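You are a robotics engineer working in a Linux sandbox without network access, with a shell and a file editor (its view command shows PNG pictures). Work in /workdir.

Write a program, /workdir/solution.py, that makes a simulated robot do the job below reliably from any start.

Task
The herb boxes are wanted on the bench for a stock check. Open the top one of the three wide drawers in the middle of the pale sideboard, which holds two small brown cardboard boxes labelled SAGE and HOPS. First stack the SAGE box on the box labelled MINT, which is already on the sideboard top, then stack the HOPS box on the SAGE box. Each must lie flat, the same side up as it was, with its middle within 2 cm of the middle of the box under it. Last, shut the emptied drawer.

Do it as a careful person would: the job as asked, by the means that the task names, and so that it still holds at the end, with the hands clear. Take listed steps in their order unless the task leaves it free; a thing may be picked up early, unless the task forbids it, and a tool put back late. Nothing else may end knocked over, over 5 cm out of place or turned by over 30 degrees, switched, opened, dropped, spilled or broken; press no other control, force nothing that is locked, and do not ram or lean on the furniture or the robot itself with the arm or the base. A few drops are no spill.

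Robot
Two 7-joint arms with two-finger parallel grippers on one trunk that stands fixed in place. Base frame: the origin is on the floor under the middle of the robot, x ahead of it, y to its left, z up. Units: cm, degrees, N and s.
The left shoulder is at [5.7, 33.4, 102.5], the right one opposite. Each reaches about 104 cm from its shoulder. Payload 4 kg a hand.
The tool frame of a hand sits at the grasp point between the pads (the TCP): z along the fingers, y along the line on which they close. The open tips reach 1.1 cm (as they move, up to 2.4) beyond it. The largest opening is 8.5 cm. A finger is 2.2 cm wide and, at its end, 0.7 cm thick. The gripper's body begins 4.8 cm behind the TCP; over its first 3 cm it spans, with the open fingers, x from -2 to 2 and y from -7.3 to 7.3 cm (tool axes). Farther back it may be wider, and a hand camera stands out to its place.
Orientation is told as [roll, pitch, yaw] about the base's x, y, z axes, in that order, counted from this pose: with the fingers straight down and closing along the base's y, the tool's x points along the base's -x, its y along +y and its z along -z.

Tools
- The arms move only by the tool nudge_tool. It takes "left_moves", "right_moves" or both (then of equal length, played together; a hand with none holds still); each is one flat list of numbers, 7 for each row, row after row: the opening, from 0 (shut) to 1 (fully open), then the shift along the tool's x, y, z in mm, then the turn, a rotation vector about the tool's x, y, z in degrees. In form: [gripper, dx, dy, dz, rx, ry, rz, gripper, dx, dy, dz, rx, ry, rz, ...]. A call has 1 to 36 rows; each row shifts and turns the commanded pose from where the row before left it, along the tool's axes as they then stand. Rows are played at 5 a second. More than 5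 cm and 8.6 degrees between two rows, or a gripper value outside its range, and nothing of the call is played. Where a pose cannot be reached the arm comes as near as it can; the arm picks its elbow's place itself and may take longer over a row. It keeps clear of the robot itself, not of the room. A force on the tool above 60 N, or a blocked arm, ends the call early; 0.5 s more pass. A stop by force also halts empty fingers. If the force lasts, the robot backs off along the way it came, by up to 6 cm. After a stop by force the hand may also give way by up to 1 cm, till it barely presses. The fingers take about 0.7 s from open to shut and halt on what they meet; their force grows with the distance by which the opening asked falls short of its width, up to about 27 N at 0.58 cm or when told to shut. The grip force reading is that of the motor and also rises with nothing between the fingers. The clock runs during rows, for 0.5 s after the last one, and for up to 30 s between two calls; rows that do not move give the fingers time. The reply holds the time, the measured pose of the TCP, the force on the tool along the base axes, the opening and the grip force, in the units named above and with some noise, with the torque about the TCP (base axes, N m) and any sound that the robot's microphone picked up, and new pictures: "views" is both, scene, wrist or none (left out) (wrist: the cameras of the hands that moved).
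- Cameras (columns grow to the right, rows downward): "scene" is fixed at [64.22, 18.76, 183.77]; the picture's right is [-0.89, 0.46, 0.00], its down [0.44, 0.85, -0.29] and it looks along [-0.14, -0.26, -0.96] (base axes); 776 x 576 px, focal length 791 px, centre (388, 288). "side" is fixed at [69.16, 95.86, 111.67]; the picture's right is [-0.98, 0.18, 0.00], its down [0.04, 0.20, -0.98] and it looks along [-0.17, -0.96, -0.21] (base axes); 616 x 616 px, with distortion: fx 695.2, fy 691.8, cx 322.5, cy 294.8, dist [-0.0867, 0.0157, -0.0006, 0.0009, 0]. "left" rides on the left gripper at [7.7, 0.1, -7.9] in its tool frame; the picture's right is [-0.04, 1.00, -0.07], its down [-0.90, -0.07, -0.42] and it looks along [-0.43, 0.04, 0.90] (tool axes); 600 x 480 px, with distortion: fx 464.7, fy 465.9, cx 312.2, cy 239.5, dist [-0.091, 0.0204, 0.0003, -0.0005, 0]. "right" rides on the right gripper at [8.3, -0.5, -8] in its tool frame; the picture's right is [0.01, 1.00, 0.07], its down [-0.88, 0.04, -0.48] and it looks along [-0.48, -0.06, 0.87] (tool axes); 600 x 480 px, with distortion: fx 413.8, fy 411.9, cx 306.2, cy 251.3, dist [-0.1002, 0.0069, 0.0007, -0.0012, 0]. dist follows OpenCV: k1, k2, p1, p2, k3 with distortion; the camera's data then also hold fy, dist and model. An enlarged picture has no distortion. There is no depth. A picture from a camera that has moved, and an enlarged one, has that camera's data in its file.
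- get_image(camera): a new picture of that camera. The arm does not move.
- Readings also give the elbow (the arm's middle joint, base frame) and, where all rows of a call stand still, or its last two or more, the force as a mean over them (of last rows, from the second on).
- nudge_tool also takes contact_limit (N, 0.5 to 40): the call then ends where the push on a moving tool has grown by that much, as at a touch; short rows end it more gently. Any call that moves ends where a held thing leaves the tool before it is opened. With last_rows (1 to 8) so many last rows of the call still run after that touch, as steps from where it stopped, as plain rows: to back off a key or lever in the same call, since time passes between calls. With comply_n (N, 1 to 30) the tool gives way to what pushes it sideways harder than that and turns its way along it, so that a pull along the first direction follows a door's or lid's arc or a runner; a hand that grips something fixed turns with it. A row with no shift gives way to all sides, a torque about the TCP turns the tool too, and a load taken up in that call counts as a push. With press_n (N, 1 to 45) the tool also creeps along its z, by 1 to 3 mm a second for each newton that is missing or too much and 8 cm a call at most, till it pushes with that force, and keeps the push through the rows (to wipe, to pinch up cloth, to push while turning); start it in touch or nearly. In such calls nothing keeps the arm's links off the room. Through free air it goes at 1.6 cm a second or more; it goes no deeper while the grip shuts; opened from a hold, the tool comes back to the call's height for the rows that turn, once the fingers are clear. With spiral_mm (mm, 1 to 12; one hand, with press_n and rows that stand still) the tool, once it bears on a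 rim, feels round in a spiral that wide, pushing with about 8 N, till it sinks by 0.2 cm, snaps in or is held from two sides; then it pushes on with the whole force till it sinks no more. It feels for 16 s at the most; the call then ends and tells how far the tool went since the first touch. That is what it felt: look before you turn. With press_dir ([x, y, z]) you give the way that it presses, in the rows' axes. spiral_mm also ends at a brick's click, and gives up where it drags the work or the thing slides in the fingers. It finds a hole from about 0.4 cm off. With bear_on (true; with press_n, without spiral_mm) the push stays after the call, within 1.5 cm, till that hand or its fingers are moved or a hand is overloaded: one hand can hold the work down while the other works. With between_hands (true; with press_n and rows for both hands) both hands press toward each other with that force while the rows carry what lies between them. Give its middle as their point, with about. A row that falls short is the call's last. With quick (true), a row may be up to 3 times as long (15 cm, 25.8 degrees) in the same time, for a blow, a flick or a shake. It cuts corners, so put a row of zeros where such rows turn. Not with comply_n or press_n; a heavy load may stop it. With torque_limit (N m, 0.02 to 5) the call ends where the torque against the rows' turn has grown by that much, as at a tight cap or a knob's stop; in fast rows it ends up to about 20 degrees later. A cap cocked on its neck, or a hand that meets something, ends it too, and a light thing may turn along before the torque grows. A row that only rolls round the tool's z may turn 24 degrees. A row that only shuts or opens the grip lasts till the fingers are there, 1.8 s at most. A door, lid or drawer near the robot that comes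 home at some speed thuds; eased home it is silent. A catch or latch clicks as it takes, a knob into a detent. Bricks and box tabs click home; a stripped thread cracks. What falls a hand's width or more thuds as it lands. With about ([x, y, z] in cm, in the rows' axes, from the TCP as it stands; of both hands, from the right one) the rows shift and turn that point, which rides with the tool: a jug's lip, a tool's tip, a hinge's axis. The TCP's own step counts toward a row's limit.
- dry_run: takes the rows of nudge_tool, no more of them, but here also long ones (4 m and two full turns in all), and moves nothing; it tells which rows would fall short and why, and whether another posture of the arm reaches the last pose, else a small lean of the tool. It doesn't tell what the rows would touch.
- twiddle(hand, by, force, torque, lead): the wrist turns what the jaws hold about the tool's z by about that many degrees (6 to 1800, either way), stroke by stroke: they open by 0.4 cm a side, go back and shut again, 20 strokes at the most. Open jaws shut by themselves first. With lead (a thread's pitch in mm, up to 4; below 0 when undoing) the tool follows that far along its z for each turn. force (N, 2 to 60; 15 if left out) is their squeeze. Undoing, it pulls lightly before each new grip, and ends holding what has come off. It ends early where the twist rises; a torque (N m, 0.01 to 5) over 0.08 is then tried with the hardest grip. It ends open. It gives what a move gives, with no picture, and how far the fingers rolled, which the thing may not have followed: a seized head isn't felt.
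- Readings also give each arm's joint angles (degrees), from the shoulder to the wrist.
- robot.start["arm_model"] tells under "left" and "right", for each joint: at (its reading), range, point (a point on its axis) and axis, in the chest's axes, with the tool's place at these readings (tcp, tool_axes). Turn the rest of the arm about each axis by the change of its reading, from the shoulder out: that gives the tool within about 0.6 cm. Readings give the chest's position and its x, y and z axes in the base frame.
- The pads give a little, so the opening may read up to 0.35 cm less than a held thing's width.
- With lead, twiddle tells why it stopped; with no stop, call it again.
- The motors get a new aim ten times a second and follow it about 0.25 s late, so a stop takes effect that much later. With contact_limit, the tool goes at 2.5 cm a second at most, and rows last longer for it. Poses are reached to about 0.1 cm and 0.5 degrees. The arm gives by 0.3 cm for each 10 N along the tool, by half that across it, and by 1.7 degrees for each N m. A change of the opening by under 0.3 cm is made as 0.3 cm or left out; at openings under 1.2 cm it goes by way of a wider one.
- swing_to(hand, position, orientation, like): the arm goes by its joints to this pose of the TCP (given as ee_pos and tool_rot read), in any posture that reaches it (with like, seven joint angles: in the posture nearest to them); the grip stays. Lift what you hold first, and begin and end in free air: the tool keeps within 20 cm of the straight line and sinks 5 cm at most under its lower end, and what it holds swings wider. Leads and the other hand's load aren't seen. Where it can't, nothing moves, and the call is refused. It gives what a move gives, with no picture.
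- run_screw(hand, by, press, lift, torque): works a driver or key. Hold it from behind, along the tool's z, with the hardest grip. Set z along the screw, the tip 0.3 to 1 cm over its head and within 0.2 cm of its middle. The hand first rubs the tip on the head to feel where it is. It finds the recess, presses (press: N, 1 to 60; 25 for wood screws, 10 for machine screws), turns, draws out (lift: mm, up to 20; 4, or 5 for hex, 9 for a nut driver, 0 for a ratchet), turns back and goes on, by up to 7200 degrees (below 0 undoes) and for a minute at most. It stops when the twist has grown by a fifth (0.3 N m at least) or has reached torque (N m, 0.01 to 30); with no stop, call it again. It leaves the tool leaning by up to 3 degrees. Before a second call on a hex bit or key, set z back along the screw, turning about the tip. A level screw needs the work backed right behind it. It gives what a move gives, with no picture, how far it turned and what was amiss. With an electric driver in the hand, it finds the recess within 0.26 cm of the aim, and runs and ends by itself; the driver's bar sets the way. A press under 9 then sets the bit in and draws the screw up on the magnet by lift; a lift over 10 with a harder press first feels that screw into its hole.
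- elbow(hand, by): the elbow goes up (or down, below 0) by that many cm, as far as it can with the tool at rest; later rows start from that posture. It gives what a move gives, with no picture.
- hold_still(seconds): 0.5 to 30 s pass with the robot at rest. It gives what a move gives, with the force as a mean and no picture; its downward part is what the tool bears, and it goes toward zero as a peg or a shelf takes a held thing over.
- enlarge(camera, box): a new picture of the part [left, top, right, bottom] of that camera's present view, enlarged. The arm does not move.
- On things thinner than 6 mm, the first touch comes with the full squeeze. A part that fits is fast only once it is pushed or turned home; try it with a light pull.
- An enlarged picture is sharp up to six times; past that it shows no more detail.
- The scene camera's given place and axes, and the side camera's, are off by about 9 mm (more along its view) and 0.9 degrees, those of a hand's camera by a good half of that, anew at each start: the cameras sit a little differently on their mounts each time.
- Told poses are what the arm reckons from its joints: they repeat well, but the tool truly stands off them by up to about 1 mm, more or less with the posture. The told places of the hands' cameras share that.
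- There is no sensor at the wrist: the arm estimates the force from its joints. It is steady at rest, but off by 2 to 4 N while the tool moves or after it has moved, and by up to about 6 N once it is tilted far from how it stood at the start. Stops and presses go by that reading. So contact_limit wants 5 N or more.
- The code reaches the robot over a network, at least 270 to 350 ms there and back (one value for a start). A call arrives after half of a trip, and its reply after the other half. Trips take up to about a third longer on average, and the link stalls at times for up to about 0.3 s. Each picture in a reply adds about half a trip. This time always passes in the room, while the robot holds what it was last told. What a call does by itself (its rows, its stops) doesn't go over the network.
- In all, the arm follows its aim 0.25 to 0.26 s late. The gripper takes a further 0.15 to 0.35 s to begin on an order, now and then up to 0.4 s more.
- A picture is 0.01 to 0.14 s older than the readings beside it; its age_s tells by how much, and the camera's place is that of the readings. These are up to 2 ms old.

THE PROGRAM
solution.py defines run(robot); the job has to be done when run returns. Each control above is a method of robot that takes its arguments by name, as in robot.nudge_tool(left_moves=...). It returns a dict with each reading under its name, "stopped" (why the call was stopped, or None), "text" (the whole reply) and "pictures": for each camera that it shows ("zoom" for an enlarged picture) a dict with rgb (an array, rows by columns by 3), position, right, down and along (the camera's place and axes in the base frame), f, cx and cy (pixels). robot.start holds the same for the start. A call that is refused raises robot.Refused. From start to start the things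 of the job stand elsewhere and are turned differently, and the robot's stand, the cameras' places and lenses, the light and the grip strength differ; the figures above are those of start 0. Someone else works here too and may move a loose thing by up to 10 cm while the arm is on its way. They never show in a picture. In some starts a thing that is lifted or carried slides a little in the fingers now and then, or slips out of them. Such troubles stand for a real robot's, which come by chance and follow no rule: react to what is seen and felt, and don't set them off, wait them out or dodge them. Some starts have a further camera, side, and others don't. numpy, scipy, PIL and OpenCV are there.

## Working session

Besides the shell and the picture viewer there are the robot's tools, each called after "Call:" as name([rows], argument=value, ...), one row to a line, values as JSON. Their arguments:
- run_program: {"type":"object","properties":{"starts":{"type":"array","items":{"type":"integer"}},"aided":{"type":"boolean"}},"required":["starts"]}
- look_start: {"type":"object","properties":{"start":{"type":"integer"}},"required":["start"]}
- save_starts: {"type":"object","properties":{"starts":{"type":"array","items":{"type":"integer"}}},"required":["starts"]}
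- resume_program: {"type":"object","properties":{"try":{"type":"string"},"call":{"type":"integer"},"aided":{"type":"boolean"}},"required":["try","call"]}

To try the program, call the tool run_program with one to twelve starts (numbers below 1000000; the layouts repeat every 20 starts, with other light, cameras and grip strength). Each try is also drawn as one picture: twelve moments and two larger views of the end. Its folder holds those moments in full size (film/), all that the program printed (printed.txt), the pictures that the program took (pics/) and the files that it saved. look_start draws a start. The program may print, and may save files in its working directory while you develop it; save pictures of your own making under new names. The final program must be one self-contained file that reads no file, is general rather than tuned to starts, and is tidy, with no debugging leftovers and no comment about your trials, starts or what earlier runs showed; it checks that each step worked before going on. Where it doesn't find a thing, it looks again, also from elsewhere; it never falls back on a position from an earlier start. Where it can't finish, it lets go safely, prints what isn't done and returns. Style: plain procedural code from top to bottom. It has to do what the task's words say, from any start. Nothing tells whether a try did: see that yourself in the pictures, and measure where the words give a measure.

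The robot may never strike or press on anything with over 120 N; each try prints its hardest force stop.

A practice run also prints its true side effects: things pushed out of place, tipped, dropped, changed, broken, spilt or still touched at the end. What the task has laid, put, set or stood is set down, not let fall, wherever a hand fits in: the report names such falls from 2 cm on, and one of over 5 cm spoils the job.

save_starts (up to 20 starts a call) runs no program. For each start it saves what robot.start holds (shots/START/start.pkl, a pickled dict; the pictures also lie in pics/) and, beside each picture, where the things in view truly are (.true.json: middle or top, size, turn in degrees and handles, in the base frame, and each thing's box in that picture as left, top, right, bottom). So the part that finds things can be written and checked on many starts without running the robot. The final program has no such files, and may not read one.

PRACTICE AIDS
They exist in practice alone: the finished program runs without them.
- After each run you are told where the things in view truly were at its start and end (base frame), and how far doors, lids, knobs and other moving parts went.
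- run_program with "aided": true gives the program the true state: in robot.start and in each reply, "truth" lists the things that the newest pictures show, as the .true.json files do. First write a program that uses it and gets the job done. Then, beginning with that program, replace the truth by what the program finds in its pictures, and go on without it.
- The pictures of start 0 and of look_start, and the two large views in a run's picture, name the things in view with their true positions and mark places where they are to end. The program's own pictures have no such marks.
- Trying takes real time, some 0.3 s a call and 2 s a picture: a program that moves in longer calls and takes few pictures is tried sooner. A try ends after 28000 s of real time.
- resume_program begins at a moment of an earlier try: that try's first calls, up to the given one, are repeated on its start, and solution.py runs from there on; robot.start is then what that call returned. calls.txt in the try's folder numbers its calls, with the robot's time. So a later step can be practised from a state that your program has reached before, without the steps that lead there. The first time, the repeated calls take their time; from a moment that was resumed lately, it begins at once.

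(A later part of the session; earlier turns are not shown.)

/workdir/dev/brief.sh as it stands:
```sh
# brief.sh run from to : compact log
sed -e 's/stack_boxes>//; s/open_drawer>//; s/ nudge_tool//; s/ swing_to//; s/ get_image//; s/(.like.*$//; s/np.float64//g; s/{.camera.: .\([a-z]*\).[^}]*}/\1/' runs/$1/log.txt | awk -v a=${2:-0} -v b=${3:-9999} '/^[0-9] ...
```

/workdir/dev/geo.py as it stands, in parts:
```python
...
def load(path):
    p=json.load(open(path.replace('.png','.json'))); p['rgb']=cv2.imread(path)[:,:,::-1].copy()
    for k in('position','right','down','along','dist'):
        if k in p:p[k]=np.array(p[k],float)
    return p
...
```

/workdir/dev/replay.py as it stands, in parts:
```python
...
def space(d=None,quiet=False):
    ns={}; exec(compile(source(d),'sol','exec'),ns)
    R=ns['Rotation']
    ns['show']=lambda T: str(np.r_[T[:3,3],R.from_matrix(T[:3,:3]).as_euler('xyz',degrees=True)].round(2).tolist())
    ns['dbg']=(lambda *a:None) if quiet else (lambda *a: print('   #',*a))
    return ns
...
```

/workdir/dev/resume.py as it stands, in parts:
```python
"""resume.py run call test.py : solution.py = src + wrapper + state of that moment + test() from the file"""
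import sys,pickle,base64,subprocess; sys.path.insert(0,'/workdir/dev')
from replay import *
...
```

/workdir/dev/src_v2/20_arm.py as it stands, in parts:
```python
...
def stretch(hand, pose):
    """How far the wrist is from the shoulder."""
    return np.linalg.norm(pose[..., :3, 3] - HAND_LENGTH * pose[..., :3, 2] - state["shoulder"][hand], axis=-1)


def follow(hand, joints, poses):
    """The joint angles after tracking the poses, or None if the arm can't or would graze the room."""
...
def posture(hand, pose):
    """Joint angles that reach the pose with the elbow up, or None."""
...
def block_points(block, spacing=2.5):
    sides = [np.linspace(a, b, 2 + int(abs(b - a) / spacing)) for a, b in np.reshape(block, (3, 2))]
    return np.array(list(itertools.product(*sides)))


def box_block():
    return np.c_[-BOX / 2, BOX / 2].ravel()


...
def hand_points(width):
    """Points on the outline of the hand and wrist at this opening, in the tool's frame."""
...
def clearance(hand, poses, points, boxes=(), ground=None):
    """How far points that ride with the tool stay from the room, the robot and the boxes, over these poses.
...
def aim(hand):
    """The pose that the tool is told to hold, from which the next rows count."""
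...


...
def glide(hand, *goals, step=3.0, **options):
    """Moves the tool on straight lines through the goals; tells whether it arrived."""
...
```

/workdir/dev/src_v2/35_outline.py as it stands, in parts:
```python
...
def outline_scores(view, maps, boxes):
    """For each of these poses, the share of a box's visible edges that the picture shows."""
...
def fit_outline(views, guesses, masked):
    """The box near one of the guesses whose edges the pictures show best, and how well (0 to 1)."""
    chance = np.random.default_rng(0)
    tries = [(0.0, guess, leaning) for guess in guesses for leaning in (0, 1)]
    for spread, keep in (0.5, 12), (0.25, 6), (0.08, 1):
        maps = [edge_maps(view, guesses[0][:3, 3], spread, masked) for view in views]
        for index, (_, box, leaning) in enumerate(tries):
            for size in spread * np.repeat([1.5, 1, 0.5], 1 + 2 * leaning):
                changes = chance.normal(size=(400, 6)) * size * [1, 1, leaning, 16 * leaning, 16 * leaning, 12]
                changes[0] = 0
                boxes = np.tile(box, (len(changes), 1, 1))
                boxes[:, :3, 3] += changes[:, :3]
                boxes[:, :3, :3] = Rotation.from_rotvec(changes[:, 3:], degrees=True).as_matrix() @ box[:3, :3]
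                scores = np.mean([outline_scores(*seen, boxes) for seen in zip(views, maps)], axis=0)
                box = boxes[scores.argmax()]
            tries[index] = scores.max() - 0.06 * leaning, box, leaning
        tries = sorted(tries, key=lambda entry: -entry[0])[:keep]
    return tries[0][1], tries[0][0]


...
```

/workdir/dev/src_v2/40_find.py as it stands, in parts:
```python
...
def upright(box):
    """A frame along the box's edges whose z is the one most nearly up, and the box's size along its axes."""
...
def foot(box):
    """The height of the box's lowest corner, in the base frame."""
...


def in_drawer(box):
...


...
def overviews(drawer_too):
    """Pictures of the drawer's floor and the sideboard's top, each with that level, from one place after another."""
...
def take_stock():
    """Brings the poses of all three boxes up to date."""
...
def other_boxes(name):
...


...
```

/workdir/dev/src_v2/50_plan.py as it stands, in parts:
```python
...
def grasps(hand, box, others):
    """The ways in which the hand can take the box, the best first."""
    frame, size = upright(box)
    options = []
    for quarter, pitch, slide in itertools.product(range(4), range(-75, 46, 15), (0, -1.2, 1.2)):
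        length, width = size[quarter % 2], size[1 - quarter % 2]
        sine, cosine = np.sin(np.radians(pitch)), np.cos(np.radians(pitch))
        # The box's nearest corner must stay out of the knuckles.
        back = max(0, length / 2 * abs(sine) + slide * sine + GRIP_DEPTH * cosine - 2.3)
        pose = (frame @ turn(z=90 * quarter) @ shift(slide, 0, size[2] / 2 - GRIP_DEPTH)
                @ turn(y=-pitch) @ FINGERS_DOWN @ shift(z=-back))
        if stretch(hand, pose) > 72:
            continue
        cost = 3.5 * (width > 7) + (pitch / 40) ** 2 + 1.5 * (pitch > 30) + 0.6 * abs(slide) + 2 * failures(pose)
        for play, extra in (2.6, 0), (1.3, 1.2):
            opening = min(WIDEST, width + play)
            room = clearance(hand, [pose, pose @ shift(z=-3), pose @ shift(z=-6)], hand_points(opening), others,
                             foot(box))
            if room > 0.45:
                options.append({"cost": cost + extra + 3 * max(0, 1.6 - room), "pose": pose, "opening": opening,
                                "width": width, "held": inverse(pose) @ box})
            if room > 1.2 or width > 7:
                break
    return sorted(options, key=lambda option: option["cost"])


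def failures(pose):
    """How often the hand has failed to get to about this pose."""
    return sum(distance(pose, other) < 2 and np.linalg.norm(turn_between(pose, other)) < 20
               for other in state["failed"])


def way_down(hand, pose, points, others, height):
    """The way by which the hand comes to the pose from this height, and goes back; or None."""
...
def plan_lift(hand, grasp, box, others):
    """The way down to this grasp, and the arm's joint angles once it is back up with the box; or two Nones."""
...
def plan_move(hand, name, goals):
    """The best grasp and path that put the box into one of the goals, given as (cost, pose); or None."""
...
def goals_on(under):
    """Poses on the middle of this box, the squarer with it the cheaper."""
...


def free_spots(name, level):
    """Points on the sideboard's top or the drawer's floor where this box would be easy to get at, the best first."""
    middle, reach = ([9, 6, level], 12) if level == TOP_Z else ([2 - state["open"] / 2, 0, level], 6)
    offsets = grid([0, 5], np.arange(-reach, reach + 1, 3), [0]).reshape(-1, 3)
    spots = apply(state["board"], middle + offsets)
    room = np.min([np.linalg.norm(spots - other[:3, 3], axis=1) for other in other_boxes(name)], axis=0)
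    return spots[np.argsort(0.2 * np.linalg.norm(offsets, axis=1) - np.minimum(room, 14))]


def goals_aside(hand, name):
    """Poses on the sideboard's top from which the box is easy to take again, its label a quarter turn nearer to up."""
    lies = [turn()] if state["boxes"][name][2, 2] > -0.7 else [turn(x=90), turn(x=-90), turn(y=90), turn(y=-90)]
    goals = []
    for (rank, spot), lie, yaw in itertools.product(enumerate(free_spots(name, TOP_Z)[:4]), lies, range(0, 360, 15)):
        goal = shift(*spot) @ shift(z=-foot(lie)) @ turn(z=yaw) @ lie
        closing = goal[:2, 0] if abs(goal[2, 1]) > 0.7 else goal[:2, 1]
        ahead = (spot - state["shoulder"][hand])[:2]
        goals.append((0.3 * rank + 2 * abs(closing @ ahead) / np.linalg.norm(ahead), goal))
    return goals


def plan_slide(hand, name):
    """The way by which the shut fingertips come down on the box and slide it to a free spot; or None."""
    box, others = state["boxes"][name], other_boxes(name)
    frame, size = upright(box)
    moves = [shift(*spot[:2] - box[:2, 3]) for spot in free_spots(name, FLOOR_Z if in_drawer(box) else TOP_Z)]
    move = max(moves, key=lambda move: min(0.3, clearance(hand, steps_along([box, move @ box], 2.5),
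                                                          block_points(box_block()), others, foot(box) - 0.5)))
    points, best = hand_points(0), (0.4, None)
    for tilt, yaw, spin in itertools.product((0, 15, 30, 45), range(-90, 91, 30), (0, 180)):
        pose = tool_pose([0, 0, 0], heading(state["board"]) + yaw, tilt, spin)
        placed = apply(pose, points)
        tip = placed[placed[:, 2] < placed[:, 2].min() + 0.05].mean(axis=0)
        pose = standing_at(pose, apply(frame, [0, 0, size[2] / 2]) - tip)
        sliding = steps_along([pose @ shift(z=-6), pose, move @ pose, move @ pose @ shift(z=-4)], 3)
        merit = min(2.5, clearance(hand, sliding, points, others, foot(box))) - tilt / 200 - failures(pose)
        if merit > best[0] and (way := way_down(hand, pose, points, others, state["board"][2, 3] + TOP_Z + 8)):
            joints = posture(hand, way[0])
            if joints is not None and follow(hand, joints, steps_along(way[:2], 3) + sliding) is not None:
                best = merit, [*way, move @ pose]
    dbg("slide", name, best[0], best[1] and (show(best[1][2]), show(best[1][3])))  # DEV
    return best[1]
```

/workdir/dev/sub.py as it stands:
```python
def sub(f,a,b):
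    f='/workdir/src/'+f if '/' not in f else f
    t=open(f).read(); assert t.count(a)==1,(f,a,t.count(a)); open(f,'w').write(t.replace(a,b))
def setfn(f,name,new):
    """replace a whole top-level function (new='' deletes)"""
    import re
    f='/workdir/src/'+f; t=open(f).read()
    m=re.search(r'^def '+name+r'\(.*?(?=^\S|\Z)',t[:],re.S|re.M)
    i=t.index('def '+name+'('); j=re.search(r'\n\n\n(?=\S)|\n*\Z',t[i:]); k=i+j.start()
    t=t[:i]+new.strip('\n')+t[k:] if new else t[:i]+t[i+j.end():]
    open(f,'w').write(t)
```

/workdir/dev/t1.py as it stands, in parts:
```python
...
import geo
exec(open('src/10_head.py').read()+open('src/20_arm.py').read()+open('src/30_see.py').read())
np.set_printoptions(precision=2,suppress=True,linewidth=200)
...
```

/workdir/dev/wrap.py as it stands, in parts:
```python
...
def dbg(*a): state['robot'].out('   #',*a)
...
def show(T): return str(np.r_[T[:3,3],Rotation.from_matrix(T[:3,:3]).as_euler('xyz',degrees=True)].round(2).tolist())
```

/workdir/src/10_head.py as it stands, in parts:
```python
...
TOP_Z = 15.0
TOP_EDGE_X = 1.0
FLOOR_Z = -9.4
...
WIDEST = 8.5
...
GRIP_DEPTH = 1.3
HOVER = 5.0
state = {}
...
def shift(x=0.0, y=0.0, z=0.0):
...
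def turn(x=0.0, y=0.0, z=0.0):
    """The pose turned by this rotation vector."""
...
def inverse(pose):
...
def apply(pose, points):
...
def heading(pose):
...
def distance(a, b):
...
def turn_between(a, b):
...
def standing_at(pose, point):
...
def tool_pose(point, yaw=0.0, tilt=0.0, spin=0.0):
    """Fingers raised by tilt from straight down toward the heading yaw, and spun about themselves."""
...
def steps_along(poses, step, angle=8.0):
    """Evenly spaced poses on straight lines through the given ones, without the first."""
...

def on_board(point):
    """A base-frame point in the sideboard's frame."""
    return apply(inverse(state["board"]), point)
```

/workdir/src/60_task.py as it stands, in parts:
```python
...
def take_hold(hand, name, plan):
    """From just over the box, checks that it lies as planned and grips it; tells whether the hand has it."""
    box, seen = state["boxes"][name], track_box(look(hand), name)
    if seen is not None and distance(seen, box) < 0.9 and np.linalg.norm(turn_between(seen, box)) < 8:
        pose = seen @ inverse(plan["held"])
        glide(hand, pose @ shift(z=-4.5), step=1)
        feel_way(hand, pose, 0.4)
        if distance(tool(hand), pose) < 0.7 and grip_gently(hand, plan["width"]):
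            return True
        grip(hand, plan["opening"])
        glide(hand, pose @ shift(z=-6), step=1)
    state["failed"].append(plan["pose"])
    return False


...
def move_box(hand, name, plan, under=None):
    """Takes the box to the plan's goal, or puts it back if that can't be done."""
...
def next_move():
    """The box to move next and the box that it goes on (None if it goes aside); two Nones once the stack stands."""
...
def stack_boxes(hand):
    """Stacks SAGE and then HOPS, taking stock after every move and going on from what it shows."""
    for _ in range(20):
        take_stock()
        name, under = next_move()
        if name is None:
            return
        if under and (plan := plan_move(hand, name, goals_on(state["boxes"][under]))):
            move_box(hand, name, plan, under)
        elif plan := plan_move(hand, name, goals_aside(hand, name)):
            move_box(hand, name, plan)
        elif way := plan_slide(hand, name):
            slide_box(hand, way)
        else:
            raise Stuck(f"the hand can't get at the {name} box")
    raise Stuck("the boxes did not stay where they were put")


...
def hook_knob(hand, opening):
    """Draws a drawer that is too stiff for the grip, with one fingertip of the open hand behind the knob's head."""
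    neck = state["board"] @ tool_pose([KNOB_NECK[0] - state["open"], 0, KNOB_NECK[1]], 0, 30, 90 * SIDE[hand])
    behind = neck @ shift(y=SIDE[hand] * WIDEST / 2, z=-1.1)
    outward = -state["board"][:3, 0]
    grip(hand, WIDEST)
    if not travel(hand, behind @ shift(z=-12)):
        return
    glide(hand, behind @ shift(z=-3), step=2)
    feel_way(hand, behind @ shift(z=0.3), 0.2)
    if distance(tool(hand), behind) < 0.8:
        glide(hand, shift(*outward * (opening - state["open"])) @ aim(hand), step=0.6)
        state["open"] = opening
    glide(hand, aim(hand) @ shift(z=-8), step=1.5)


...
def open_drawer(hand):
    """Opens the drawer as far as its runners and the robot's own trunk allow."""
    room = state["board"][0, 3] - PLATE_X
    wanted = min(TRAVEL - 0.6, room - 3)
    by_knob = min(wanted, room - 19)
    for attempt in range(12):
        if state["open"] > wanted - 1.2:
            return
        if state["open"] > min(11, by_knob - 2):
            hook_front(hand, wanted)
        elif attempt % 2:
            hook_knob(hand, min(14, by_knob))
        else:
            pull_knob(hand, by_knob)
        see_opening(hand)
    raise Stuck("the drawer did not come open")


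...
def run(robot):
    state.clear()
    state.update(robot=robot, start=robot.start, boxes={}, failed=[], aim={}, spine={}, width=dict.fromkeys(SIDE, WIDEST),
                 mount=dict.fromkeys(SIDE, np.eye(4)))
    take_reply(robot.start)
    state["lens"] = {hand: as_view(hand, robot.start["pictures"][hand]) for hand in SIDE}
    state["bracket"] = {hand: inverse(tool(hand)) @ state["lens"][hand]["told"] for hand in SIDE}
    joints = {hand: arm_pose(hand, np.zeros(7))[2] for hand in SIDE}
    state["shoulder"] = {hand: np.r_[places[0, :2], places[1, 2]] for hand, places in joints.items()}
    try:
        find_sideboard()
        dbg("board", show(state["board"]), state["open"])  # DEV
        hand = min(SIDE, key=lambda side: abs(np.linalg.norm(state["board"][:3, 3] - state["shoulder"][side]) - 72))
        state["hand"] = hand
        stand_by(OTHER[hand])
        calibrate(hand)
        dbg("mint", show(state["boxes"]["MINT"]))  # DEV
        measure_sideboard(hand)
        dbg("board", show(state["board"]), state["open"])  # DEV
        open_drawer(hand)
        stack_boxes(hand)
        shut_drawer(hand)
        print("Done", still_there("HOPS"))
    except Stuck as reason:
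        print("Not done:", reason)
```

```bash
cd /workdir && cat > /tmp/e.py <<'E'
import sys; sys.path.insert(0,'/workdir/dev')
from sub import *
sub('60_task.py','''        glide(hand, shift(*outward * (opening - state["open"])) @ aim(hand), step=0.6)
        state["open"] = opening
''','''        bearing = shift(*outward) @ shift(z=-0.4) @ aim(hand)
        glide(hand, bearing, shift(*outward * (opening - state["open"])) @ bearing, step=0.6)
        state["open"] = opening
''')
sub('60_task.py','if state["open"] > wanted - 1.2:','if state["open"] > wanted - 1.2 - 0.3 * attempt:')
sub('50_plan.py','''    moves = [shift(*spot[:2] - box[:2, 3]) for spot in free_spots(name, FLOOR_Z if in_drawer(box) else TOP_Z)]
''','''    toward = free_spots(name, FLOOR_Z if in_drawer(box) else TOP_Z)[:, :2] - box[:2, 3]
    moves = [shift(*way * 7 / max(7, np.linalg.norm(way))) for way in toward]
''')
E
python3 /tmp/e.py; cat > dev/cover.py <<'E'
"""cover.py from to : planner coverage with ideal execution"""
import sys,pickle,glob,time,os; os.environ['OMP_NUM_THREADS']=os.environ['OPENBLAS_NUM_THREADS']='1'; sys.path.insert(0,'/workdir/dev')
from replay import *
ns=space(quiet=True); globals().update(ns)
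files=sorted(glob.glob('/workdir/dev/states/*.pkl'))
def setup(seed):
    r=np.random.default_rng(seed); f=files[seed%len(files)]
    state.clear(); state.update(pickle.load(open(f,'rb'))); state['failed']=[]
    B=state['boxes']; name=['SAGE','HOPS'][r.integers(2)]
    if name=='HOPS': B['SAGE']=B['MINT']@shift(z=4)
    level=FLOOR_Z if r.random()<0.65 else TOP_Z
    kind=r.choice(['up','down','side','end'],p=[.5,.2,.22,.08])
    lie={'up':turn(),'down':turn(x=180),'side':turn(x=90*r.choice([-1,1])),'end':turn(y=90*r.choice([-1,1]))}[kind]
    m=on_board(B['MINT'][:3,3])
    while True:
        p=[r.uniform(5,42)-state['open'],r.uniform(-15,15),level] if level==FLOOR_Z else [m[0]+r.uniform(-14,9),m[1]+r.uniform(-11,11),level]
        if level==TOP_Z and p[0]<2: continue
        box=state['board']@shift(*p)@shift(z=-foot(lie))@turn(z=r.uniform(0,360))@lie
        if clearance(state['hand'],[box],block_points(box_block(),1),other_boxes(name),foot(box)-0.5)>0: break
    B[name]=box
    return name,kind,np.round(p,1),f[-11:-4]
def case(seed):
    info=setup(seed); hand=state['hand']; steps=[]; t=time.time()
    for _ in range(9):
        name,under=next_move()
        if name is None: return seed,True,info,steps,round(time.time()-t)
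        if under and (plan:=plan_move(hand,name,goals_on(state['boxes'][under]))): steps.append(f'on{plan["total"]:.0f}'); state['boxes'][name]=plan['goal']
        elif plan:=plan_move(hand,name,goals_aside(hand,name)): steps.append(f'aside{plan["total"]:.0f}'); state['boxes'][name]=plan['goal']
        elif way:=plan_slide(hand,name): steps.append('slide'); state['boxes'][name]=way[3]@inverse(way[2])@state['boxes'][name]
        else: steps.append('STUCK'); break
    return seed,False,info,steps,round(time.time()-t)
if __name__=='__main__':
    import multiprocessing as mp
    seeds=range(int(sys.argv[1]),int(sys.argv[2])) if len(sys.argv)==3 else [int(a) for a in sys.argv[1].split(',')]
    with mp.Pool(2) as P: R=P.map(case,seeds,1)
    for r in R:
        if not r[1] or len(r[3])>4 or len(R)<20: print(*r)
    print(sum(r[1] for r in R),len(R),'max time',max(r[4] for r in R))
E
time python3 dev/cover.py 0 100
```

```text
2 False ('HOPS', np.str_('side'), array([-6.5,  6.9, -9.4]), 'start14') ['slide', 'slide', 'slide', 'slide', 'slide', 'slide', 'slide', 'slide', 'slide'] 8
3 False ('HOPS', np.str_('side'), array([-22.2,   7. ,  -9.4]), 'start17') ['slide', 'slide', 'slide', 'slide', 'slide', 'slide', 'slide', 'slide', 'slide'] 8
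4 False ('HOPS', np.str_('end'), array([-5.8, -3.7, -9.4]), 'start19') ['slide', 'slide', 'slide', 'slide', 'slide', 'slide', 'slide', 'slide', 'slide'] 11
5 False ('HOPS', np.str_('down'), array([17.3,  0.8, 15. ]), 'start28') ['slide', 'aside3', 'slide', 'slide', 'slide', 'slide', 'slide', 'slide', 'slide'] 2
7 False ('HOPS', np.str_('side'), array([ 6.,  9., 15.]), 'start32') ['slide', 'slide', 'slide', 'slide', 'slide', 'slide', 'slide', 'slide', 'slide'] 2
9 False ('SAGE', np.str_('down'), array([-0.8, -6.6, -9.4]), 'start13') ['aside10', 'slide', 'slide', 'slide', 'slide', 'slide', 'slide', 'slide', 'slide'] 2
10 False ('HOPS', np.str_('side'), array([ -9.7, -10.9,  -9.4]), 'start14') ['slide', 'slide', 'slide', 'slide', 'slide', 'slide', 'slide', 'slide', 'slide'] 8
11 False ('SAGE', np.str_('down'), array([-14.5,   0.3,  -9.4]), 'start17') ['aside3', 'slide', 'slide', 'slide', 'slide', 'slide', 'slide', 'slide', 'slide'] 2
17 False ('HOPS', np.str_('down'), array([-20.3,  -3.4,  -9.4]), 'start13') ['aside3', 'slide', 'slide', 'slide', 'slide', 'slide', 'slide', 'slide', 'slide'] 2
24 False ('SAGE', np.str_('down'), array([-21.8,   4.3,  -9.4]), 'start18') ['aside3', 'slide', 'slide', 'slide', 'slide', 'slide', 'slide', 'slide', 'slide'] 2
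28 False ('HOPS', np.str_('side'), array([17.4, -5.4, 15. ]), 'start19') ['slide', 'slide', 'slide', 'slide', 'slide', 'slide', 'slide', 'slide', 'slide'] 2
29 False ('HOPS', np.str_('down'), array([ 1.7,  3.5, -9.4]), 'start28') ['aside3', 'slide', 'slide', 'slide', 'slide', 'slide', 'slide', 'slide', 'slide'] 2
31 False ('HOPS', np.str_('down'), array([-20.9,  -2.3,  -9.4]), 'start32') ['aside2', 'slide', 'slide', 'slide', 'slide', 'slide', 'slide', 'slide', 'slide'] 2
33 False ('HOPS', np.str_('side'), array([-6.4, -4.2, -9.4]), 'start13') ['slide', 'slide', 'slide', 'slide', 'slide', 'slide', 'slide', 'slide', 'slide'] 6
36 True ('SAGE', np.str_('side'), array([-3. ,  0.3, -9.4]), 'start19') ['slide', 'slide', 'aside9', 'on2', 'on8'] 3
38 False ('SAGE', np.str_('side'), array([ 2.4,  0.7, -9.4]), 'start29') ['slide', 'slide', 'slide', 'slide', 'slide', 'slide', 'slide', 'slide', 'slide'] 8
40 False ('HOPS', np.str_('end'), array([24.2,  5.1, 15. ]), 'start18') ['STUCK'] 0
41 False ('HOPS', np.str_('up'), array([16.6, -6.2, 15. ]), 'start13') ['slide', 'slide', 'slide', 'slide', 'slide', 'slide', 'slide', 'slide', 'slide'] 2
42 False ('SAGE', np.str_('side'), array([  0.4, -11.2,  -9.4]), 'start14') ['slide', 'slide', 'slide', 'slide', 'slide', 'slide', 'slide', 'slide', 'slide'] 7
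45 False ('HOPS', np.str_('side'), array([-8.6,  8.4, -9.4]), 'start28') ['slide', 'slide', 'slide', 'slide', 'slide', 'slide', 'slide', 'slide', 'slide'] 7
47 False ('SAGE', np.str_('up'), array([21.4, -3.1, 15. ]), 'start32') ['slide', 'slide', 'slide', 'slide', 'slide', 'slide', 'slide', 'slide', 'slide'] 2
48 False ('SAGE', np.str_('down'), array([-4.1, 10.9, -9.4]), 'start18') ['slide', 'aside6', 'slide', 'slide', 'slide', 'slide', 'slide', 'slide', 'slide'] 3
50 False ('HOPS', np.str_('down'), array([12.5, -0.7, 15. ]), 'start14') ['slide', 'slide', 'slide', 'slide', 'slide', 'slide', 'slide', 'slide', 'slide'] 2
52 False ('HOPS', np.str_('down'), array([-10.1,  -2.7,  -9.4]), 'start19') ['aside3', 'slide', 'slide', 'slide', 'slide', 'slide', 'slide', 'slide', 'slide'] 2
56 False ('SAGE', np.str_('end'), array([-15. ,   2.7,  -9.4]), 'start18') ['slide', 'slide', 'slide', 'slide', 'slide', 'slide', 'slide', 'slide', 'slide'] 5
61 False ('SAGE', np.str_('down'), array([ 4.3,  8.4, 15. ]), 'start28') ['aside3', 'slide', 'slide', 'slide', 'slide', 'slide', 'slide', 'slide', 'slide'] 2
67 False ('HOPS', np.str_('down'), array([-6. , -2.1, -9.4]), 'start17') ['aside3', 'slide', 'slide', 'slide', 'slide', 'slide', 'slide', 'slide', 'slide'] 2
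68 False ('SAGE', np.str_('down'), array([21.1,  8.3, 15. ]), 'start19') ['slide', 'slide', 'aside3', 'slide', 'slide', 'slide', 'slide', 'slide', 'slide'] 2
69 False ('SAGE', np.str_('side'), array([-9.8,  9.5, -9.4]), 'start28') ['slide', 'slide', 'slide', 'slide', 'slide', 'slide', 'slide', 'slide', 'slide'] 4
71 False ('HOPS', np.str_('side'), array([-21.2,   2.8,  -9.4]), 'start32') ['slide', 'slide', 'slide', 'slide', 'slide', 'slide', 'slide', 'slide', 'slide'] 8
74 False ('SAGE', np.str_('down'), array([-7.8,  0.7, -9.4]), 'start14') ['aside3', 'slide', 'slide', 'slide', 'slide', 'slide', 'slide', 'slide', 'slide'] 2
75 False ('HOPS', np.str_('down'), array([-12.9,   9.7,  -9.4]), 'start17') ['aside7', 'slide', 'slide', 'slide', 'slide', 'slide', 'slide', 'slide', 'slide'] 2
76 False ('HOPS', np.str_('down'), array([11.6, 14.3, 15. ]), 'start19') ['aside7', 'slide', 'slide', 'slide', 'slide', 'slide', 'slide', 'slide', 'slide'] 2
78 False ('HOPS', np.str_('down'), array([19.3, -1.2, 15. ]), 'start29') ['slide', 'slide', 'aside8', 'slide', 'slide', 'slide', 'slide', 'slide', 'slide'] 2
79 False ('SAGE', np.str_('end'), array([-25.4, -11.2,  -9.4]), 'start32') ['STUCK'] 1
81 False ('SAGE', np.str_('side'), array([ 0. , -8.8, -9.4]), 'start13') ['slide', 'slide', 'slide', 'slide', 'slide', 'slide', 'slide', 'slide', 'slide'] 4
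83 False ('HOPS', np.str_('down'), array([-15.5,  -7.6,  -9.4]), 'start17') ['aside7', 'slide', 'slide', 'slide', 'slide', 'slide', 'slide', 'slide', 'slide'] 3
86 False ('HOPS', np.str_('down'), array([-14.8,   8.8,  -9.4]), 'start29') ['aside6', 'slide', 'slide', 'slide', 'slide', 'slide', 'slide', 'slide', 'slide'] 2
88 False ('HOPS', np.str_('down'), array([13.2,  3.7, 15. ]), 'start18') ['aside7', 'slide', 'slide', 'slide', 'slide', 'slide', 'slide', 'slide', 'slide'] 2
90 False ('HOPS', np.str_('down'), array([11.9, 11.7, 15. ]), 'start14') ['slide', 'slide', 'slide', 'slide', 'slide', 'slide', 'slide', 'slide', 'slide'] 2
94 False ('SAGE', np.str_('side'), array([ 7.3, -0.9, 15. ]), 'start29') ['slide', 'slide', 'slide', 'slide', 'slide', 'slide', 'slide', 'slide', 'slide'] 2
96 False ('HOPS', np.str_('down'), array([30.4,  4.8, 15. ]), 'start18') ['STUCK'] 0
97 False ('SAGE', np.str_('down'), array([-14.8,  -7.8,  -9.4]), 'start13') ['aside6', 'slide', 'slide', 'slide', 'slide', 'slide', 'slide', 'slide', 'slide'] 2
99 False ('HOPS', np.str_('down'), array([-5.4,  2. , -9.4]), 'start17') ['aside7', 'slide', 'slide', 'slide', 'slide', 'slide', 'slide', 'slide', 'slide'] 2
57 100 max time 11/workdir/dev/cover.py:28: UserWarning: Gimbal lock detected. Setting third angle to zero since it is not possible to uniquely determine all angles.
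  elif plan:=plan_move(hand,name,goals_aside(hand,name)): steps.append(f'aside{plan["total"]:.0f}'); state['boxes'][name]=plan['goal']
/workdir/dev/cover.py:28: UserWarning: Gimbal lock detected. Setting third angle to zero since it is not possible to uniquely determine all angles.
  elif plan:=plan_move(hand,name,goals_aside(hand,name)): steps.append(f'aside{plan["total"]:.0f}'); state['boxes'][name]=plan['goal']

real	1m31.101s
user	2m56.392s
sys	0m2.453s
```

```bash
cd /workdir && cat > /tmp/e.py <<'E'
import sys; sys.path.insert(0,'/workdir/dev')
from sub import *
sub('50_plan.py','''    for quarter, pitch, slide in itertools.product(range(4), range(-75, 46, 15), (0, -1.2, 1.2)):
        length, width = size[quarter % 2], size[1 - quarter % 2]
''','''    for quarter, pitch, end in itertools.product(range(4), range(-75, 46, 15), (0, -1, 1)):
        length, width = size[quarter % 2], size[1 - quarter % 2]
        slide = end * min(1.2, length / 2 - GRIP_DEPTH)
''')
setfn('50_plan.py','goals_aside','''
def goals_aside(hand, name):
    """Poses on the sideboard's top from which the box is easy to take again, the cheaper the nearer to label up."""
    box, goals = state["boxes"][name], []
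    lies = [(0, turn()), (10, turn(y=90)), (10, turn(y=-90)), (12, turn(x=90)), (12, turn(x=-90)), (28, turn(x=180))]
    lies = [(cost, lie) for cost, lie in lies if lie[2] @ box[2, :4] * 0 + lie[2, :3] @ box[2, :3] > 0.7 or 0.3 < lie[2, 2] - box[2, 2] < 1.5]
    for (rank, spot), (cost, lie) in itertools.product(enumerate(free_spots(name, TOP_Z)[:4]), lies):
        ahead = (spot - state["shoulder"][hand])[:2]
        for yaw in range(0, 360, 15):
            goal = shift(*spot) @ shift(z=-foot(lie)) @ turn(z=yaw) @ lie
            _, across, label = ahead @ goal[:2, :3] / np.linalg.norm(ahead)
            awkward = 2 * abs(across) if abs(lie[2, 2]) > 0.5 else 4 * (1 + label)
            if distance(goal, box) > 4 or np.linalg.norm(turn_between(goal, box)) > 25:
                goals.append((cost + 0.3 * rank + awkward, goal))
    return goals
'''.replace('lie[2] @ box[2, :4] * 0 + ',''))
setfn('50_plan.py','plan_slide','''
def slides(hand, name):
    """Level shifts that the box has room for, those first that bring it nearest to a free spot."""
    box = state["boxes"][name]
    spot = free_spots(name, FLOOR_Z if in_drawer(box) else TOP_Z)[0]
    moves = [shift(*apply(turn(z=yaw), [length, 0, 0])) for yaw in range(0, 360, 15) for length in (4, 8, 12)]
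    for move in sorted(moves, key=lambda move: np.linalg.norm((move @ box)[:3, 3] - spot)):
        room = clearance(hand, steps_along([box, move @ box], 2), block_points(box_block()), other_boxes(name),
                         foot(box) - 0.5)
        if room > 0 and (in_drawer(box) or on_board((move @ box)[:3, 3])[0] > TOP_EDGE_X + 4):
            yield move


def plan_slide(hand, name):
    """The way by which the shut fingertips come down on the box and slide it toward a free spot; or None."""
    box, others, points = state["boxes"][name], other_boxes(name), hand_points(0)
    frame, size = upright(box)
    touches = []
    for tilt, yaw, spin in itertools.product(range(0, 76, 15), range(-180, 180, 30), (0, 180)):
        pose = tool_pose([0, 0, 0], heading(state["board"]) + yaw, tilt, spin)
        placed = apply(pose, points)
        tip = placed[placed[:, 2] < placed[:, 2].min() + 0.05].mean(axis=0)
        pose = standing_at(pose, apply(frame, [0, 0, size[2] / 2]) - tip)
        way = stretch(hand, pose) < 72 and way_down(hand, pose, points, others, state["board"][2, 3] + TOP_Z + 8)
        if way and (joints := posture(hand, way[0])) is not None:
            touches.append((tilt / 200 + failures(pose), way, joints))
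    for move in itertools.islice(slides(hand, name), 12):
        best = 0.4, None
        for cost, (top, near, pose), joints in touches:
            sliding = steps_along([near, pose, move @ pose, move @ pose @ shift(z=-4)], 3)
            merit = min(2.5, clearance(hand, sliding, points, others, foot(box))) - cost
            if merit > best[0] and follow(hand, joints, steps_along([top, near], 3) + sliding) is not None:
                best = merit, [top, near, pose, move @ pose]
        if best[1]:
            dbg("slide", name, best[0], show(best[1][2]), show(best[1][3]))  # DEV
            return best[1]
    return None
''')
E
python3 /tmp/e.py; sed -i 's/^from replay import \*/from replay import *\nimport warnings; warnings.simplefilter("ignore")/; s/if not r\[1\] or len(r\[3\])>4 or len(R)<20: print(\*r)/if not r[1] or len(r[3])>5 or len(R)<20: print(r[0],r[1],*r[2],*r[3],r[4])/' dev/cover.py; time python3 dev/cover.py 0 100
```

```text
2 False HOPS side [-6.5  6.9 -9.4] start14 aside17 aside20 aside17 aside20 aside17 aside20 aside17 aside20 aside17 1
4 False HOPS end [-5.8 -3.7 -9.4] start19 aside14 aside14 aside14 aside14 aside14 aside14 aside14 aside14 aside14 2
12 False HOPS up [18.4 -6.9 15. ] start19 slide slide STUCK 1
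24 True SAGE down [-21.8   4.3  -9.4] start18 aside19 aside15 aside14 aside4 on6 aside2 on4 2
28 False HOPS side [17.4 -5.4 15. ] start19 aside21 aside16 aside16 aside16 aside16 aside16 aside16 aside16 aside16 1
40 False HOPS end [24.2  5.1 15. ] start18 slide aside20 aside20 aside20 aside20 aside20 aside20 aside20 aside20 1
42 True SAGE side [  0.4 -11.2  -9.4] start14 slide aside17 aside16 aside16 aside9 on3 on7 5
48 False SAGE down [-4.1 10.9 -9.4] start18 slide aside26 aside17 aside17 aside16 aside9 on11 aside2 on6 4
50 False HOPS down [12.5 -0.7 15. ] start14 slide aside36 aside28 aside25 aside25 aside26 aside25 aside26 aside25 1
52 False HOPS down [-10.1  -2.7  -9.4] start19 aside19 aside14 aside14 aside14 aside14 aside14 aside14 aside14 aside14 1
56 False SAGE end [-15.    2.7  -9.4] start18 aside20 aside20 aside20 aside20 aside20 aside20 aside20 aside20 aside20 1
68 True SAGE down [21.1  8.3 15. ] start19 slide aside20 aside16 aside14 aside3 on1 on8 1
74 False SAGE down [-7.8  0.7 -9.4] start14 aside20 aside15 aside14 aside14 aside14 aside14 aside14 aside14 aside14 1
75 False HOPS down [-12.9   9.7  -9.4] start17 aside25 aside24 aside16 aside16 aside15 aside16 aside15 aside16 aside15 1
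76 False HOPS down [11.6 14.3 15. ] start19 aside26 aside22 aside16 aside16 aside16 aside16 aside16 aside16 aside16 1
78 True HOPS down [19.3 -1.2 15. ] start29 slide slide slide slide slide aside17 aside3 on1 3
83 False HOPS down [-15.5  -7.6  -9.4] start17 aside25 aside24 aside16 aside16 aside15 aside16 aside15 aside16 aside15 2
88 False HOPS down [13.2  3.7 15. ] start18 aside26 aside25 aside25 aside25 aside25 aside25 aside25 aside25 aside25 1
90 False HOPS down [11.9 11.7 15. ] start14 aside33 aside22 aside16 aside14 aside14 aside14 aside14 aside14 aside14 1
96 False HOPS down [30.4  4.8 15. ] start18 STUCK 0
99 True HOPS down [-5.4  2.  -9.4] start17 aside27 aside24 aside16 aside16 aside15 aside9 on6 3
84 100 max time 6
real	1m5.983s
user	2m7.647s
sys	0m0.802s
```

```bash
cd /workdir && cat > /tmp/c.py <<'E'
import sys; sys.path.insert(0,'/workdir/dev')
from cover import *
import collections
for seed in map(int,sys.argv[1:]):
    print(setup(seed)); hand=state['hand']; name,_=next_move()
    for _ in range(3): state['boxes'][name]=plan_move(hand,name,goals_aside(hand,name))['goal']
    box,others=state['boxes'][name],other_boxes(name)
    print(on_board(box[:3,3]),box[:3,2],box[2,:3],'mint',on_board(state['boxes']['MINT'][:3,3]), state['start']['arm_model'][hand]['range'][4:])
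    goals=[g for g in goals_aside(hand,name) if g[1][2,2]>0.9]
    G=grasps(hand,box,others); why=collections.Counter()
    print(len(G),sorted(set((round(np.degrees(np.arcsin(-g['pose'][:3,2]@box[:3,2]))),round(g['pose'][2,0],1)) for g in G)))
    for grasp,(cost,goal) in itertools.product(G,goals):
        place = goal @ inverse(grasp["held"])
        if not place[2, 2] < -0.2: continue
        key=(round(np.degrees(np.arcsin(-grasp['pose'][:3,2]@box[:3,2]))),float(round(grasp['pose'][2,0],1)))
        if not stretch(hand, shift(z=HOVER) @ place) < 72: why[key,'far']+=1; continue
        if "way" not in grasp: grasp["way"], grasp["joints"] = plan_lift(hand, grasp, box, others)
        if grasp['joints'] is None: why[key,'lift',grasp['way'] is None]+=1; continue
        leaving = [shift(z=3) @ place, place, place @ shift(z=-3), place @ shift(z=-7)]
        room = clearance(hand, leaving, hand_points(min(WIDEST, grasp["width"] + 1.8)), others, foot(goal))
        if room<0.45: why[key,'room' if room else 'ground']+=1; continue
        why[key,'across']+=1
    print(why)
E
python3 /tmp/c.py 4 56 | sed 's/np.float64//g'
```

```text
('HOPS', np.str_('end'), array([-5.8, -3.7, -9.4]), 'start19')
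[ 9.   18.   18.75] [-0. -1.  0.] [-1.  0.  0.] mint [12.64  4.04 17.  ] [[-175.0, 175.0], [-117.0, 117.0], [-175.0, 175.0]]
18 [(0, (-0.7)), (0, (-0.5)), (0, (0.5)), (0, (0.7)), (0, (0.9)), (0, (1.0))]
Counter()
('SAGE', np.str_('end'), array([-15. ,   2.7,  -9.4]), 'start18')
[ 9.    6.   18.75] [1. 0. 0.] [-1.  0.  0.] mint [22.32 -4.15 17.  ] [[-175.0, 175.0], [-117.0, 117.0], [-175.0, 175.0]]
12 [(-75, (1.0)), (-60, (0.9)), (-45, (-0.7)), (-45, (0.7))]
Counter()
```

```bash
cd /workdir && cat > /tmp/e.py <<'E'
import sys; sys.path.insert(0,'/workdir/dev')
from sub import *
setfn('50_plan.py','goals_aside','''
def goals_aside(hand, name):
    """Free poses from which the box is easy to take again, the cheaper the nearer its label is to facing up.

    A tumbled box is righted by quarter turns, for which its label has to face the arm.
    """
    box, goals = state["boxes"][name], []
    for cost, lie in LIES:
        if lie[2, :3] @ box[2, :3] < 0.7 and not 0.3 < lie[2, 2] - box[2, 2] < 1.5:
            continue
        spots = [*free_spots(name, TOP_Z)[:4], *free_spots(name, FLOOR_Z)[:2 if cost else 0]]
        for (rank, spot), yaw in itertools.product(enumerate(spots), range(0, 360, 15)):
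            goal = shift(*spot) @ shift(z=-foot(lie)) @ turn(z=yaw) @ lie
            ahead = (spot - state["shoulder"][hand])[:2]
            _, across, label = ahead @ goal[:2, :3] / np.linalg.norm(ahead)
            awkward = 2 * abs(across) if abs(lie[2, 2]) > 0.5 else 2.5 * np.arccos(-0.999 * label)
            if distance(goal, box) > 4 or np.linalg.norm(turn_between(goal, box)) > 25:
                goals.append((cost + 0.3 * rank + awkward + 3 * failures(goal), goal))
    return goals
''')
sub('10_head.py','''def on_board(point):''','''# The ways in which a box can lie, each with the cost of getting it label up from there.
LIES = [(0, turn()), (10, turn(y=90)), (10, turn(y=-90)), (12, turn(x=90)), (12, turn(x=-90)), (28, turn(x=180))]


def on_board(point):''')
sub('50_plan.py','([9, 6, level], 12)','([7.5, 6, level], 12)')
sub('/workdir/dev/cover.py','''steps.append(f'aside{plan["total"]:.0f}');''','''steps.append(f'aside{plan["total"]:.0f}'); state['failed'].append(plan['goal']);''')
E
python3 /tmp/e.py; time python3 dev/cover.py 0 200
```

```text
2 False HOPS side [-6.5  6.9 -9.4] start14 aside14 aside15 aside14 aside15 aside15 aside15 aside16 aside17 aside18 8
3 False HOPS side [-22.2   7.   -9.4] start17 aside24 aside14 aside15 aside14 aside15 aside15 aside16 aside15 aside17 9
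10 False HOPS side [ -9.7 -10.9  -9.4] start14 aside17 aside15 aside14 aside15 aside15 aside15 aside16 aside17 aside18 7
24 True SAGE down [-21.8   4.3  -9.4] start18 aside18 aside15 aside4 on4 aside2 on4 1
28 False HOPS side [17.4 -5.4 15. ] start19 aside19 aside15 aside14 aside15 aside15 aside16 aside16 aside17 aside16 8
36 False SAGE side [-3.   0.3 -9.4] start19 aside15 aside14 aside14 aside15 aside15 aside16 aside9 on3 on8 6
40 True HOPS end [24.2  5.1 15. ] start18 slide aside18 aside12 aside12 aside4 on4 3
42 False SAGE side [  0.4 -11.2  -9.4] start14 slide aside15 aside15 aside14 aside15 aside15 aside15 aside16 aside17 12
48 True SAGE down [-4.1 10.9 -9.4] start18 slide aside25 aside17 aside8 on11 aside2 on6 5
50 False HOPS down [12.5 -0.7 15. ] start14 slide slide aside28 aside23 aside14 aside15 aside14 aside15 aside15 6
56 True SAGE end [-15.    2.7  -9.4] start18 aside12 aside12 aside4 on6 aside2 on4 3
68 True SAGE down [21.1  8.3 15. ] start19 slide aside19 aside15 aside4 on1 on8 2
74 True SAGE down [-7.8  0.7 -9.4] start14 aside20 aside15 aside12 aside4 on3 on6 4
75 False HOPS down [-12.9   9.7  -9.4] start17 aside24 aside16 aside15 aside14 aside15 aside15 aside16 aside15 aside16 8
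76 False HOPS down [11.6 14.3 15. ] start19 aside25 aside21 aside14 aside15 aside14 aside15 aside15 aside16 aside16 8
78 True HOPS down [19.3 -1.2 15. ] start29 slide slide slide slide slide aside16 aside3 on1 4
83 False HOPS down [-15.5  -7.6  -9.4] start17 aside24 aside15 aside15 aside14 aside15 aside15 aside16 aside15 aside16 8
88 False HOPS down [13.2  3.7 15. ] start18 aside25 aside22 aside14 aside15 aside14 aside15 aside15 aside15 aside16 7
90 True HOPS down [11.9 11.7 15. ] start14 aside33 aside21 aside16 aside11 aside5 on3 2
96 False HOPS down [30.4  4.8 15. ] start18 STUCK 0
99 False HOPS down [-5.4  2.  -9.4] start17 aside26 aside21 aside14 aside15 aside14 aside15 aside16 aside16 aside15 9
112 True SAGE side [10.1 -4.2 15. ] start18 slide aside22 aside14 aside14 aside9 on5 aside2 on4 4
138 False HOPS down [ 8.6  7.1 15. ] start14 slide aside28 aside23 aside14 aside15 aside14 aside15 aside15 aside15 6
140 False HOPS side [-5.8  1.8 -9.4] start19 aside15 aside15 aside14 aside15 aside15 aside16 aside16 aside17 aside16 8
147 True SAGE down [ 4.1  1.9 15. ] start17 slide aside25 aside16 aside8 on1 on6 3
161 False HOPS up [ 8.8 -3.7 15. ] start13 slide slide slide slide slide slide slide slide slide 2
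168 True SAGE side [ 2.9  9.1 -9.4] start18 aside20 aside16 aside14 aside9 on5 aside2 on4 3
170 False HOPS side [ 8.5 -3.5 15. ] start14 slide aside15 aside15 aside14 aside15 aside15 aside15 aside16 aside17 7
172 False SAGE down [18.3 -1.4 15. ] start19 slide slide aside23 aside15 aside12 aside11 aside4 on1 on8 4
176 True SAGE end [ 2.1 -4.2 -9.4] start18 slide aside13 aside12 aside4 on6 aside2 on4 5
180 True SAGE down [ 2.7  4.6 15. ] start19 aside23 aside14 aside11 aside4 on1 on8 3
184 False SAGE side [-13.8  -8.   -9.4] start18 aside15 aside14 aside14 aside15 aside15 aside8 on5 aside2 on4 5
186 False SAGE side [-9.8 -0.9 -9.4] start14 aside13 aside15 aside14 aside15 aside15 aside15 aside16 aside17 aside16 7
187 False HOPS down [ 3.4  2.3 -9.4] start17 aside25 aside15 aside15 aside14 aside15 aside15 aside16 aside15 aside16 7
196 True SAGE side [-14.6 -12.1  -9.4] start19 slide aside14 aside15 aside11 on2 on8 8
179 200 max time 12
real	3m37.104s
user	7m3.993s
sys	0m2.230s
```

```bash
cd /workdir && sed -i 's/for _ in range(3): state/for _ in range(int(os.environ.get("N",3))): state/' /tmp/c.py; (N=1 python3 /tmp/c.py 2; N=2 python3 /tmp/c.py 3 28) | sed 's/np.float64//g'
```

```text
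('HOPS', np.str_('side'), array([-6.5,  6.9, -9.4]), 'start14')
[-14.84   0.    -6.65] [-0.87 -0.5   0.  ] [ 0. -1.  0.] mint [ 3.79  1.55 17.  ] [[-175.0, 175.0], [-117.0, 117.0], [-175.0, 175.0]]
45 [(-15, (-0.3)), (-15, (0.3)), (0, (-0.3)), (0, (0.0)), (0, (0.3)), (0, (0.5)), (15, (-0.3)), (15, (0.3)), (30, (0.5))]
Counter({((30, 0.5), 'far'): 204, ((15, 0.3), 'far'): 201, ((15, -0.3), 'far'): 201, ((15, 0.3), 'ground'): 87, ((15, -0.3), 'lift', False): 87, ((30, 0.5), 'ground'): 84})
('HOPS', np.str_('side'), array([-22.2,   7. ,  -9.4]), 'start17')
[-14.57   0.    -6.65] [-0.87 -0.5   0.  ] [ 0. -1.  0.] mint [ 8.41 -4.01 17.  ] [[-175.0, 175.0], [-117.0, 117.0], [-175.0, 175.0]]
48 [(-30, (0.5)), (-15, (-0.3)), (-15, (0.3)), (0, (-0.3)), (0, (0.0)), (0, (0.3)), (0, (0.5)), (15, (-0.3)), (15, (0.3)), (30, (0.5))]
Counter({((15, 0.3), 'far'): 183, ((15, -0.3), 'far'): 183, ((30, 0.5), 'far'): 183, ((15, 0.3), 'ground'): 105, ((15, -0.3), 'ground'): 105, ((30, 0.5), 'ground'): 105})
('HOPS', np.str_('side'), array([17.4, -5.4, 15. ]), 'start19')
[-14.61   0.    -6.65] [-1.  0.  0.] [0. 1. 0.] mint [12.64  4.04 17.  ] [[-175.0, 175.0], [-117.0, 117.0], [-175.0, 175.0]]
40 [(-15, (-0.3)), (-15, (0.3)), (0, (-0.3)), (0, (0.0)), (0, (0.3)), (0, (0.5)), (15, (-0.3)), (15, (0.3))]
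Counter({((15, 0.3), 'far'): 189, ((15, 0.3), 'ground'): 99, ((15, -0.3), 'far'): 63, ((15, -0.3), 'ground'): 33})
```

```bash
cd /workdir && cat > /tmp/e.py <<'E'
import sys; sys.path.insert(0,'/workdir/dev')
from sub import *
setfn('50_plan.py','goals_aside','''
def awkwardness(hand, box, others):
    """How ill the box lies for taking it again. A box on its side is righted by a slanting grasp from its label."""
    ahead = (box[:3, 3] - state["shoulder"][hand])[:2]
    _, across, label = ahead @ box[:2, :3] / np.linalg.norm(ahead)
    if abs(box[2, 2]) > 0.5:
        return 2 * abs(across)
    slanting = tool_pose(box[:3, 3] + [0, 0, 1.5], np.degrees(np.arctan2(-box[1, 2], -box[0, 2])), 45)
    free = stretch(hand, slanting) < 69 and clearance(hand, [slanting], hand_points(WIDEST), others, foot(box)) > 1
    return np.arccos(-0.999 * label) * (1 if free else 2.5) + (0 if free else 7)


def goals_aside(hand, name):
    """Poses on free spots, the cheaper the nearer the label is to facing up and the easier the box is to take."""
    box, goals = state["boxes"][name], []
    for cost, lie in LIES:
        if lie[2, :3] @ box[2, :3] < 0.7 and not 0.3 < lie[2, 2] - box[2, 2] < 1.5:
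            continue
        spots = [*free_spots(name, TOP_Z)[:4], *free_spots(name, FLOOR_Z)[:2 if cost else 0]]
        for (rank, spot), yaw in itertools.product(enumerate(spots), range(0, 360, 15)):
            goal = shift(*spot) @ shift(z=-foot(lie)) @ turn(z=yaw) @ lie
            if distance(goal, box) > 4 or np.linalg.norm(turn_between(goal, box)) > 25:
                goals.append((cost + 0.3 * rank + awkwardness(hand, goal, other_boxes(name)) + 3 * failures(goal), goal))
    return goals
''')
sub('10_head.py','(10, turn(y=90)), (10, turn(y=-90)), (12, turn(x=90)), (12, turn(x=-90)), (28, turn(x=180))','(12, turn(y=90)), (12, turn(y=-90)), (14, turn(x=90)), (14, turn(x=-90)), (36, turn(x=180))')
E
python3 /tmp/e.py; sed -i 's/range(9)/range(12)/; s/len(r\[3\])>5/len(r[3])>7/' dev/cover.py; time python3 dev/cover.py 0 300
```

```text
50 True HOPS down [12.5 -0.7 15. ] start14 slide slide aside37 aside32 aside23 aside19 aside9 on6 4
78 True HOPS down [19.3 -1.2 15. ] start29 slide slide slide slide slide aside16 aside3 on1 5
96 False HOPS down [30.4  4.8 15. ] start18 STUCK 0
161 False HOPS up [ 8.8 -3.7 15. ] start13 slide slide slide slide slide slide slide slide slide slide slide slide 3
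204 False HOPS down [21.   9.8 15. ] start19 STUCK 1
206 False HOPS end [  4.6 -11.8  -9.4] start29 STUCK 4
208 False HOPS up [29.6  2.2 15. ] start18 STUCK 0
216 False HOPS up [23.7  6.2 15. ] start18 STUCK 0
294 300 max time 7
real	4m0.951s
user	7m55.802s
sys	0m1.903s
```

```bash
cd /workdir && sed -i 's/state\["failed"\]/state["tried"]/g; s/failed=\[\]/tried=[]/; s/failures(/times_tried(/g' src/*.py && sed -i "s/state\['failed'\]/state['tried']/g" dev/cover.py && cat > /tmp/e.py <<'E'
import sys; sys.path.insert(0,'/workdir/dev')
from sub import *
sub('50_plan.py','"""How often the hand has failed to get to about this pose."""','"""How often about this pose, of the hand or of a box set aside, has been tried without getting on."""')
sub('60_task.py','''            move_box(hand, name, plan)
''','''            move_box(hand, name, plan)
            state["tried"].append(plan["goal"])
''')
sub('35_outline.py','''                scores = np.mean([outline_scores(*seen, boxes) for seen in zip(views, maps)], axis=0)
                box = boxes[scores.argmax()]
''','''                scores = np.mean([outline_scores(*seen, boxes) for seen in zip(views, maps)], axis=0)
                scores[np.linalg.norm(boxes[:, :3, 3] - tries[index][1][:3, 3], axis=1) > 4 * spread] = 0
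                box = boxes[scores.argmax()]
''')
E
python3 /tmp/e.py; cat > dev/tumble.py <<'E'
_stack=stack_boxes
def stack_boxes(hand):
    r=np.random.default_rng(int(abs(state['start']['left_ee_pos'][0]*100+state['start']['pictures']['left']['f']*10)))
    name='SAGE'
    kind=KINDS[r.integers(len(KINDS))]; level=[FLOOR_Z,TOP_Z][r.integers(2)]
    dbg('TUMBLE',kind,level)
    take_stock()
    stages={'side':[[turn(x=90),turn(x=-90)]],'end':[[turn(y=90),turn(y=-90)]],'down':[[turn(y=90),turn(y=-90)],[turn(x=180)]]}[kind]
    for k,lies in enumerate(stages):
        lv=level if k==len(stages)-1 else TOP_Z
        for attempt in range(3):
            goals=[]
            while len(goals)<300:
                lie=lies[r.integers(len(lies))]
                p=[r.uniform(-22,-2),r.uniform(-10,10),lv] if lv==FLOOR_Z else [r.uniform(5,18),r.uniform(-8,16),lv]
                g=state['board']@shift(*p)@shift(z=-foot(lie))@turn(z=r.uniform(0,360))@lie
                if min(distance(g,o) for o in other_boxes(name))>8.5: goals.append((r.uniform(0,8) if k==len(stages)-1 else awkwardness(hand,g@turn(x=180),other_boxes(name)),g))
            plan=plan_move(hand,name,goals)
            if plan:
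                move_box(hand,name,plan)
                if state['boxes'][name] is plan['goal']: break
            elif k==0 and (plan:=plan_move(hand,name,goals_aside(hand,name))): move_box(hand,name,plan)
    dbg('SURVEY',show(state['boxes'][name]))
    pickle.dump({k:state[k] for k in ('boxes','board','open','mount','hand')}|{'n':state['robot'].n},open('survey.pkl','wb'))
    for _ in overviews(True): pass
    dbg('RECOVER')
    _stack(hand)
KINDS=['side','end','down']
E
bash dev/build.sh dev/tumble.py
```

```text
1544 solution.py
```

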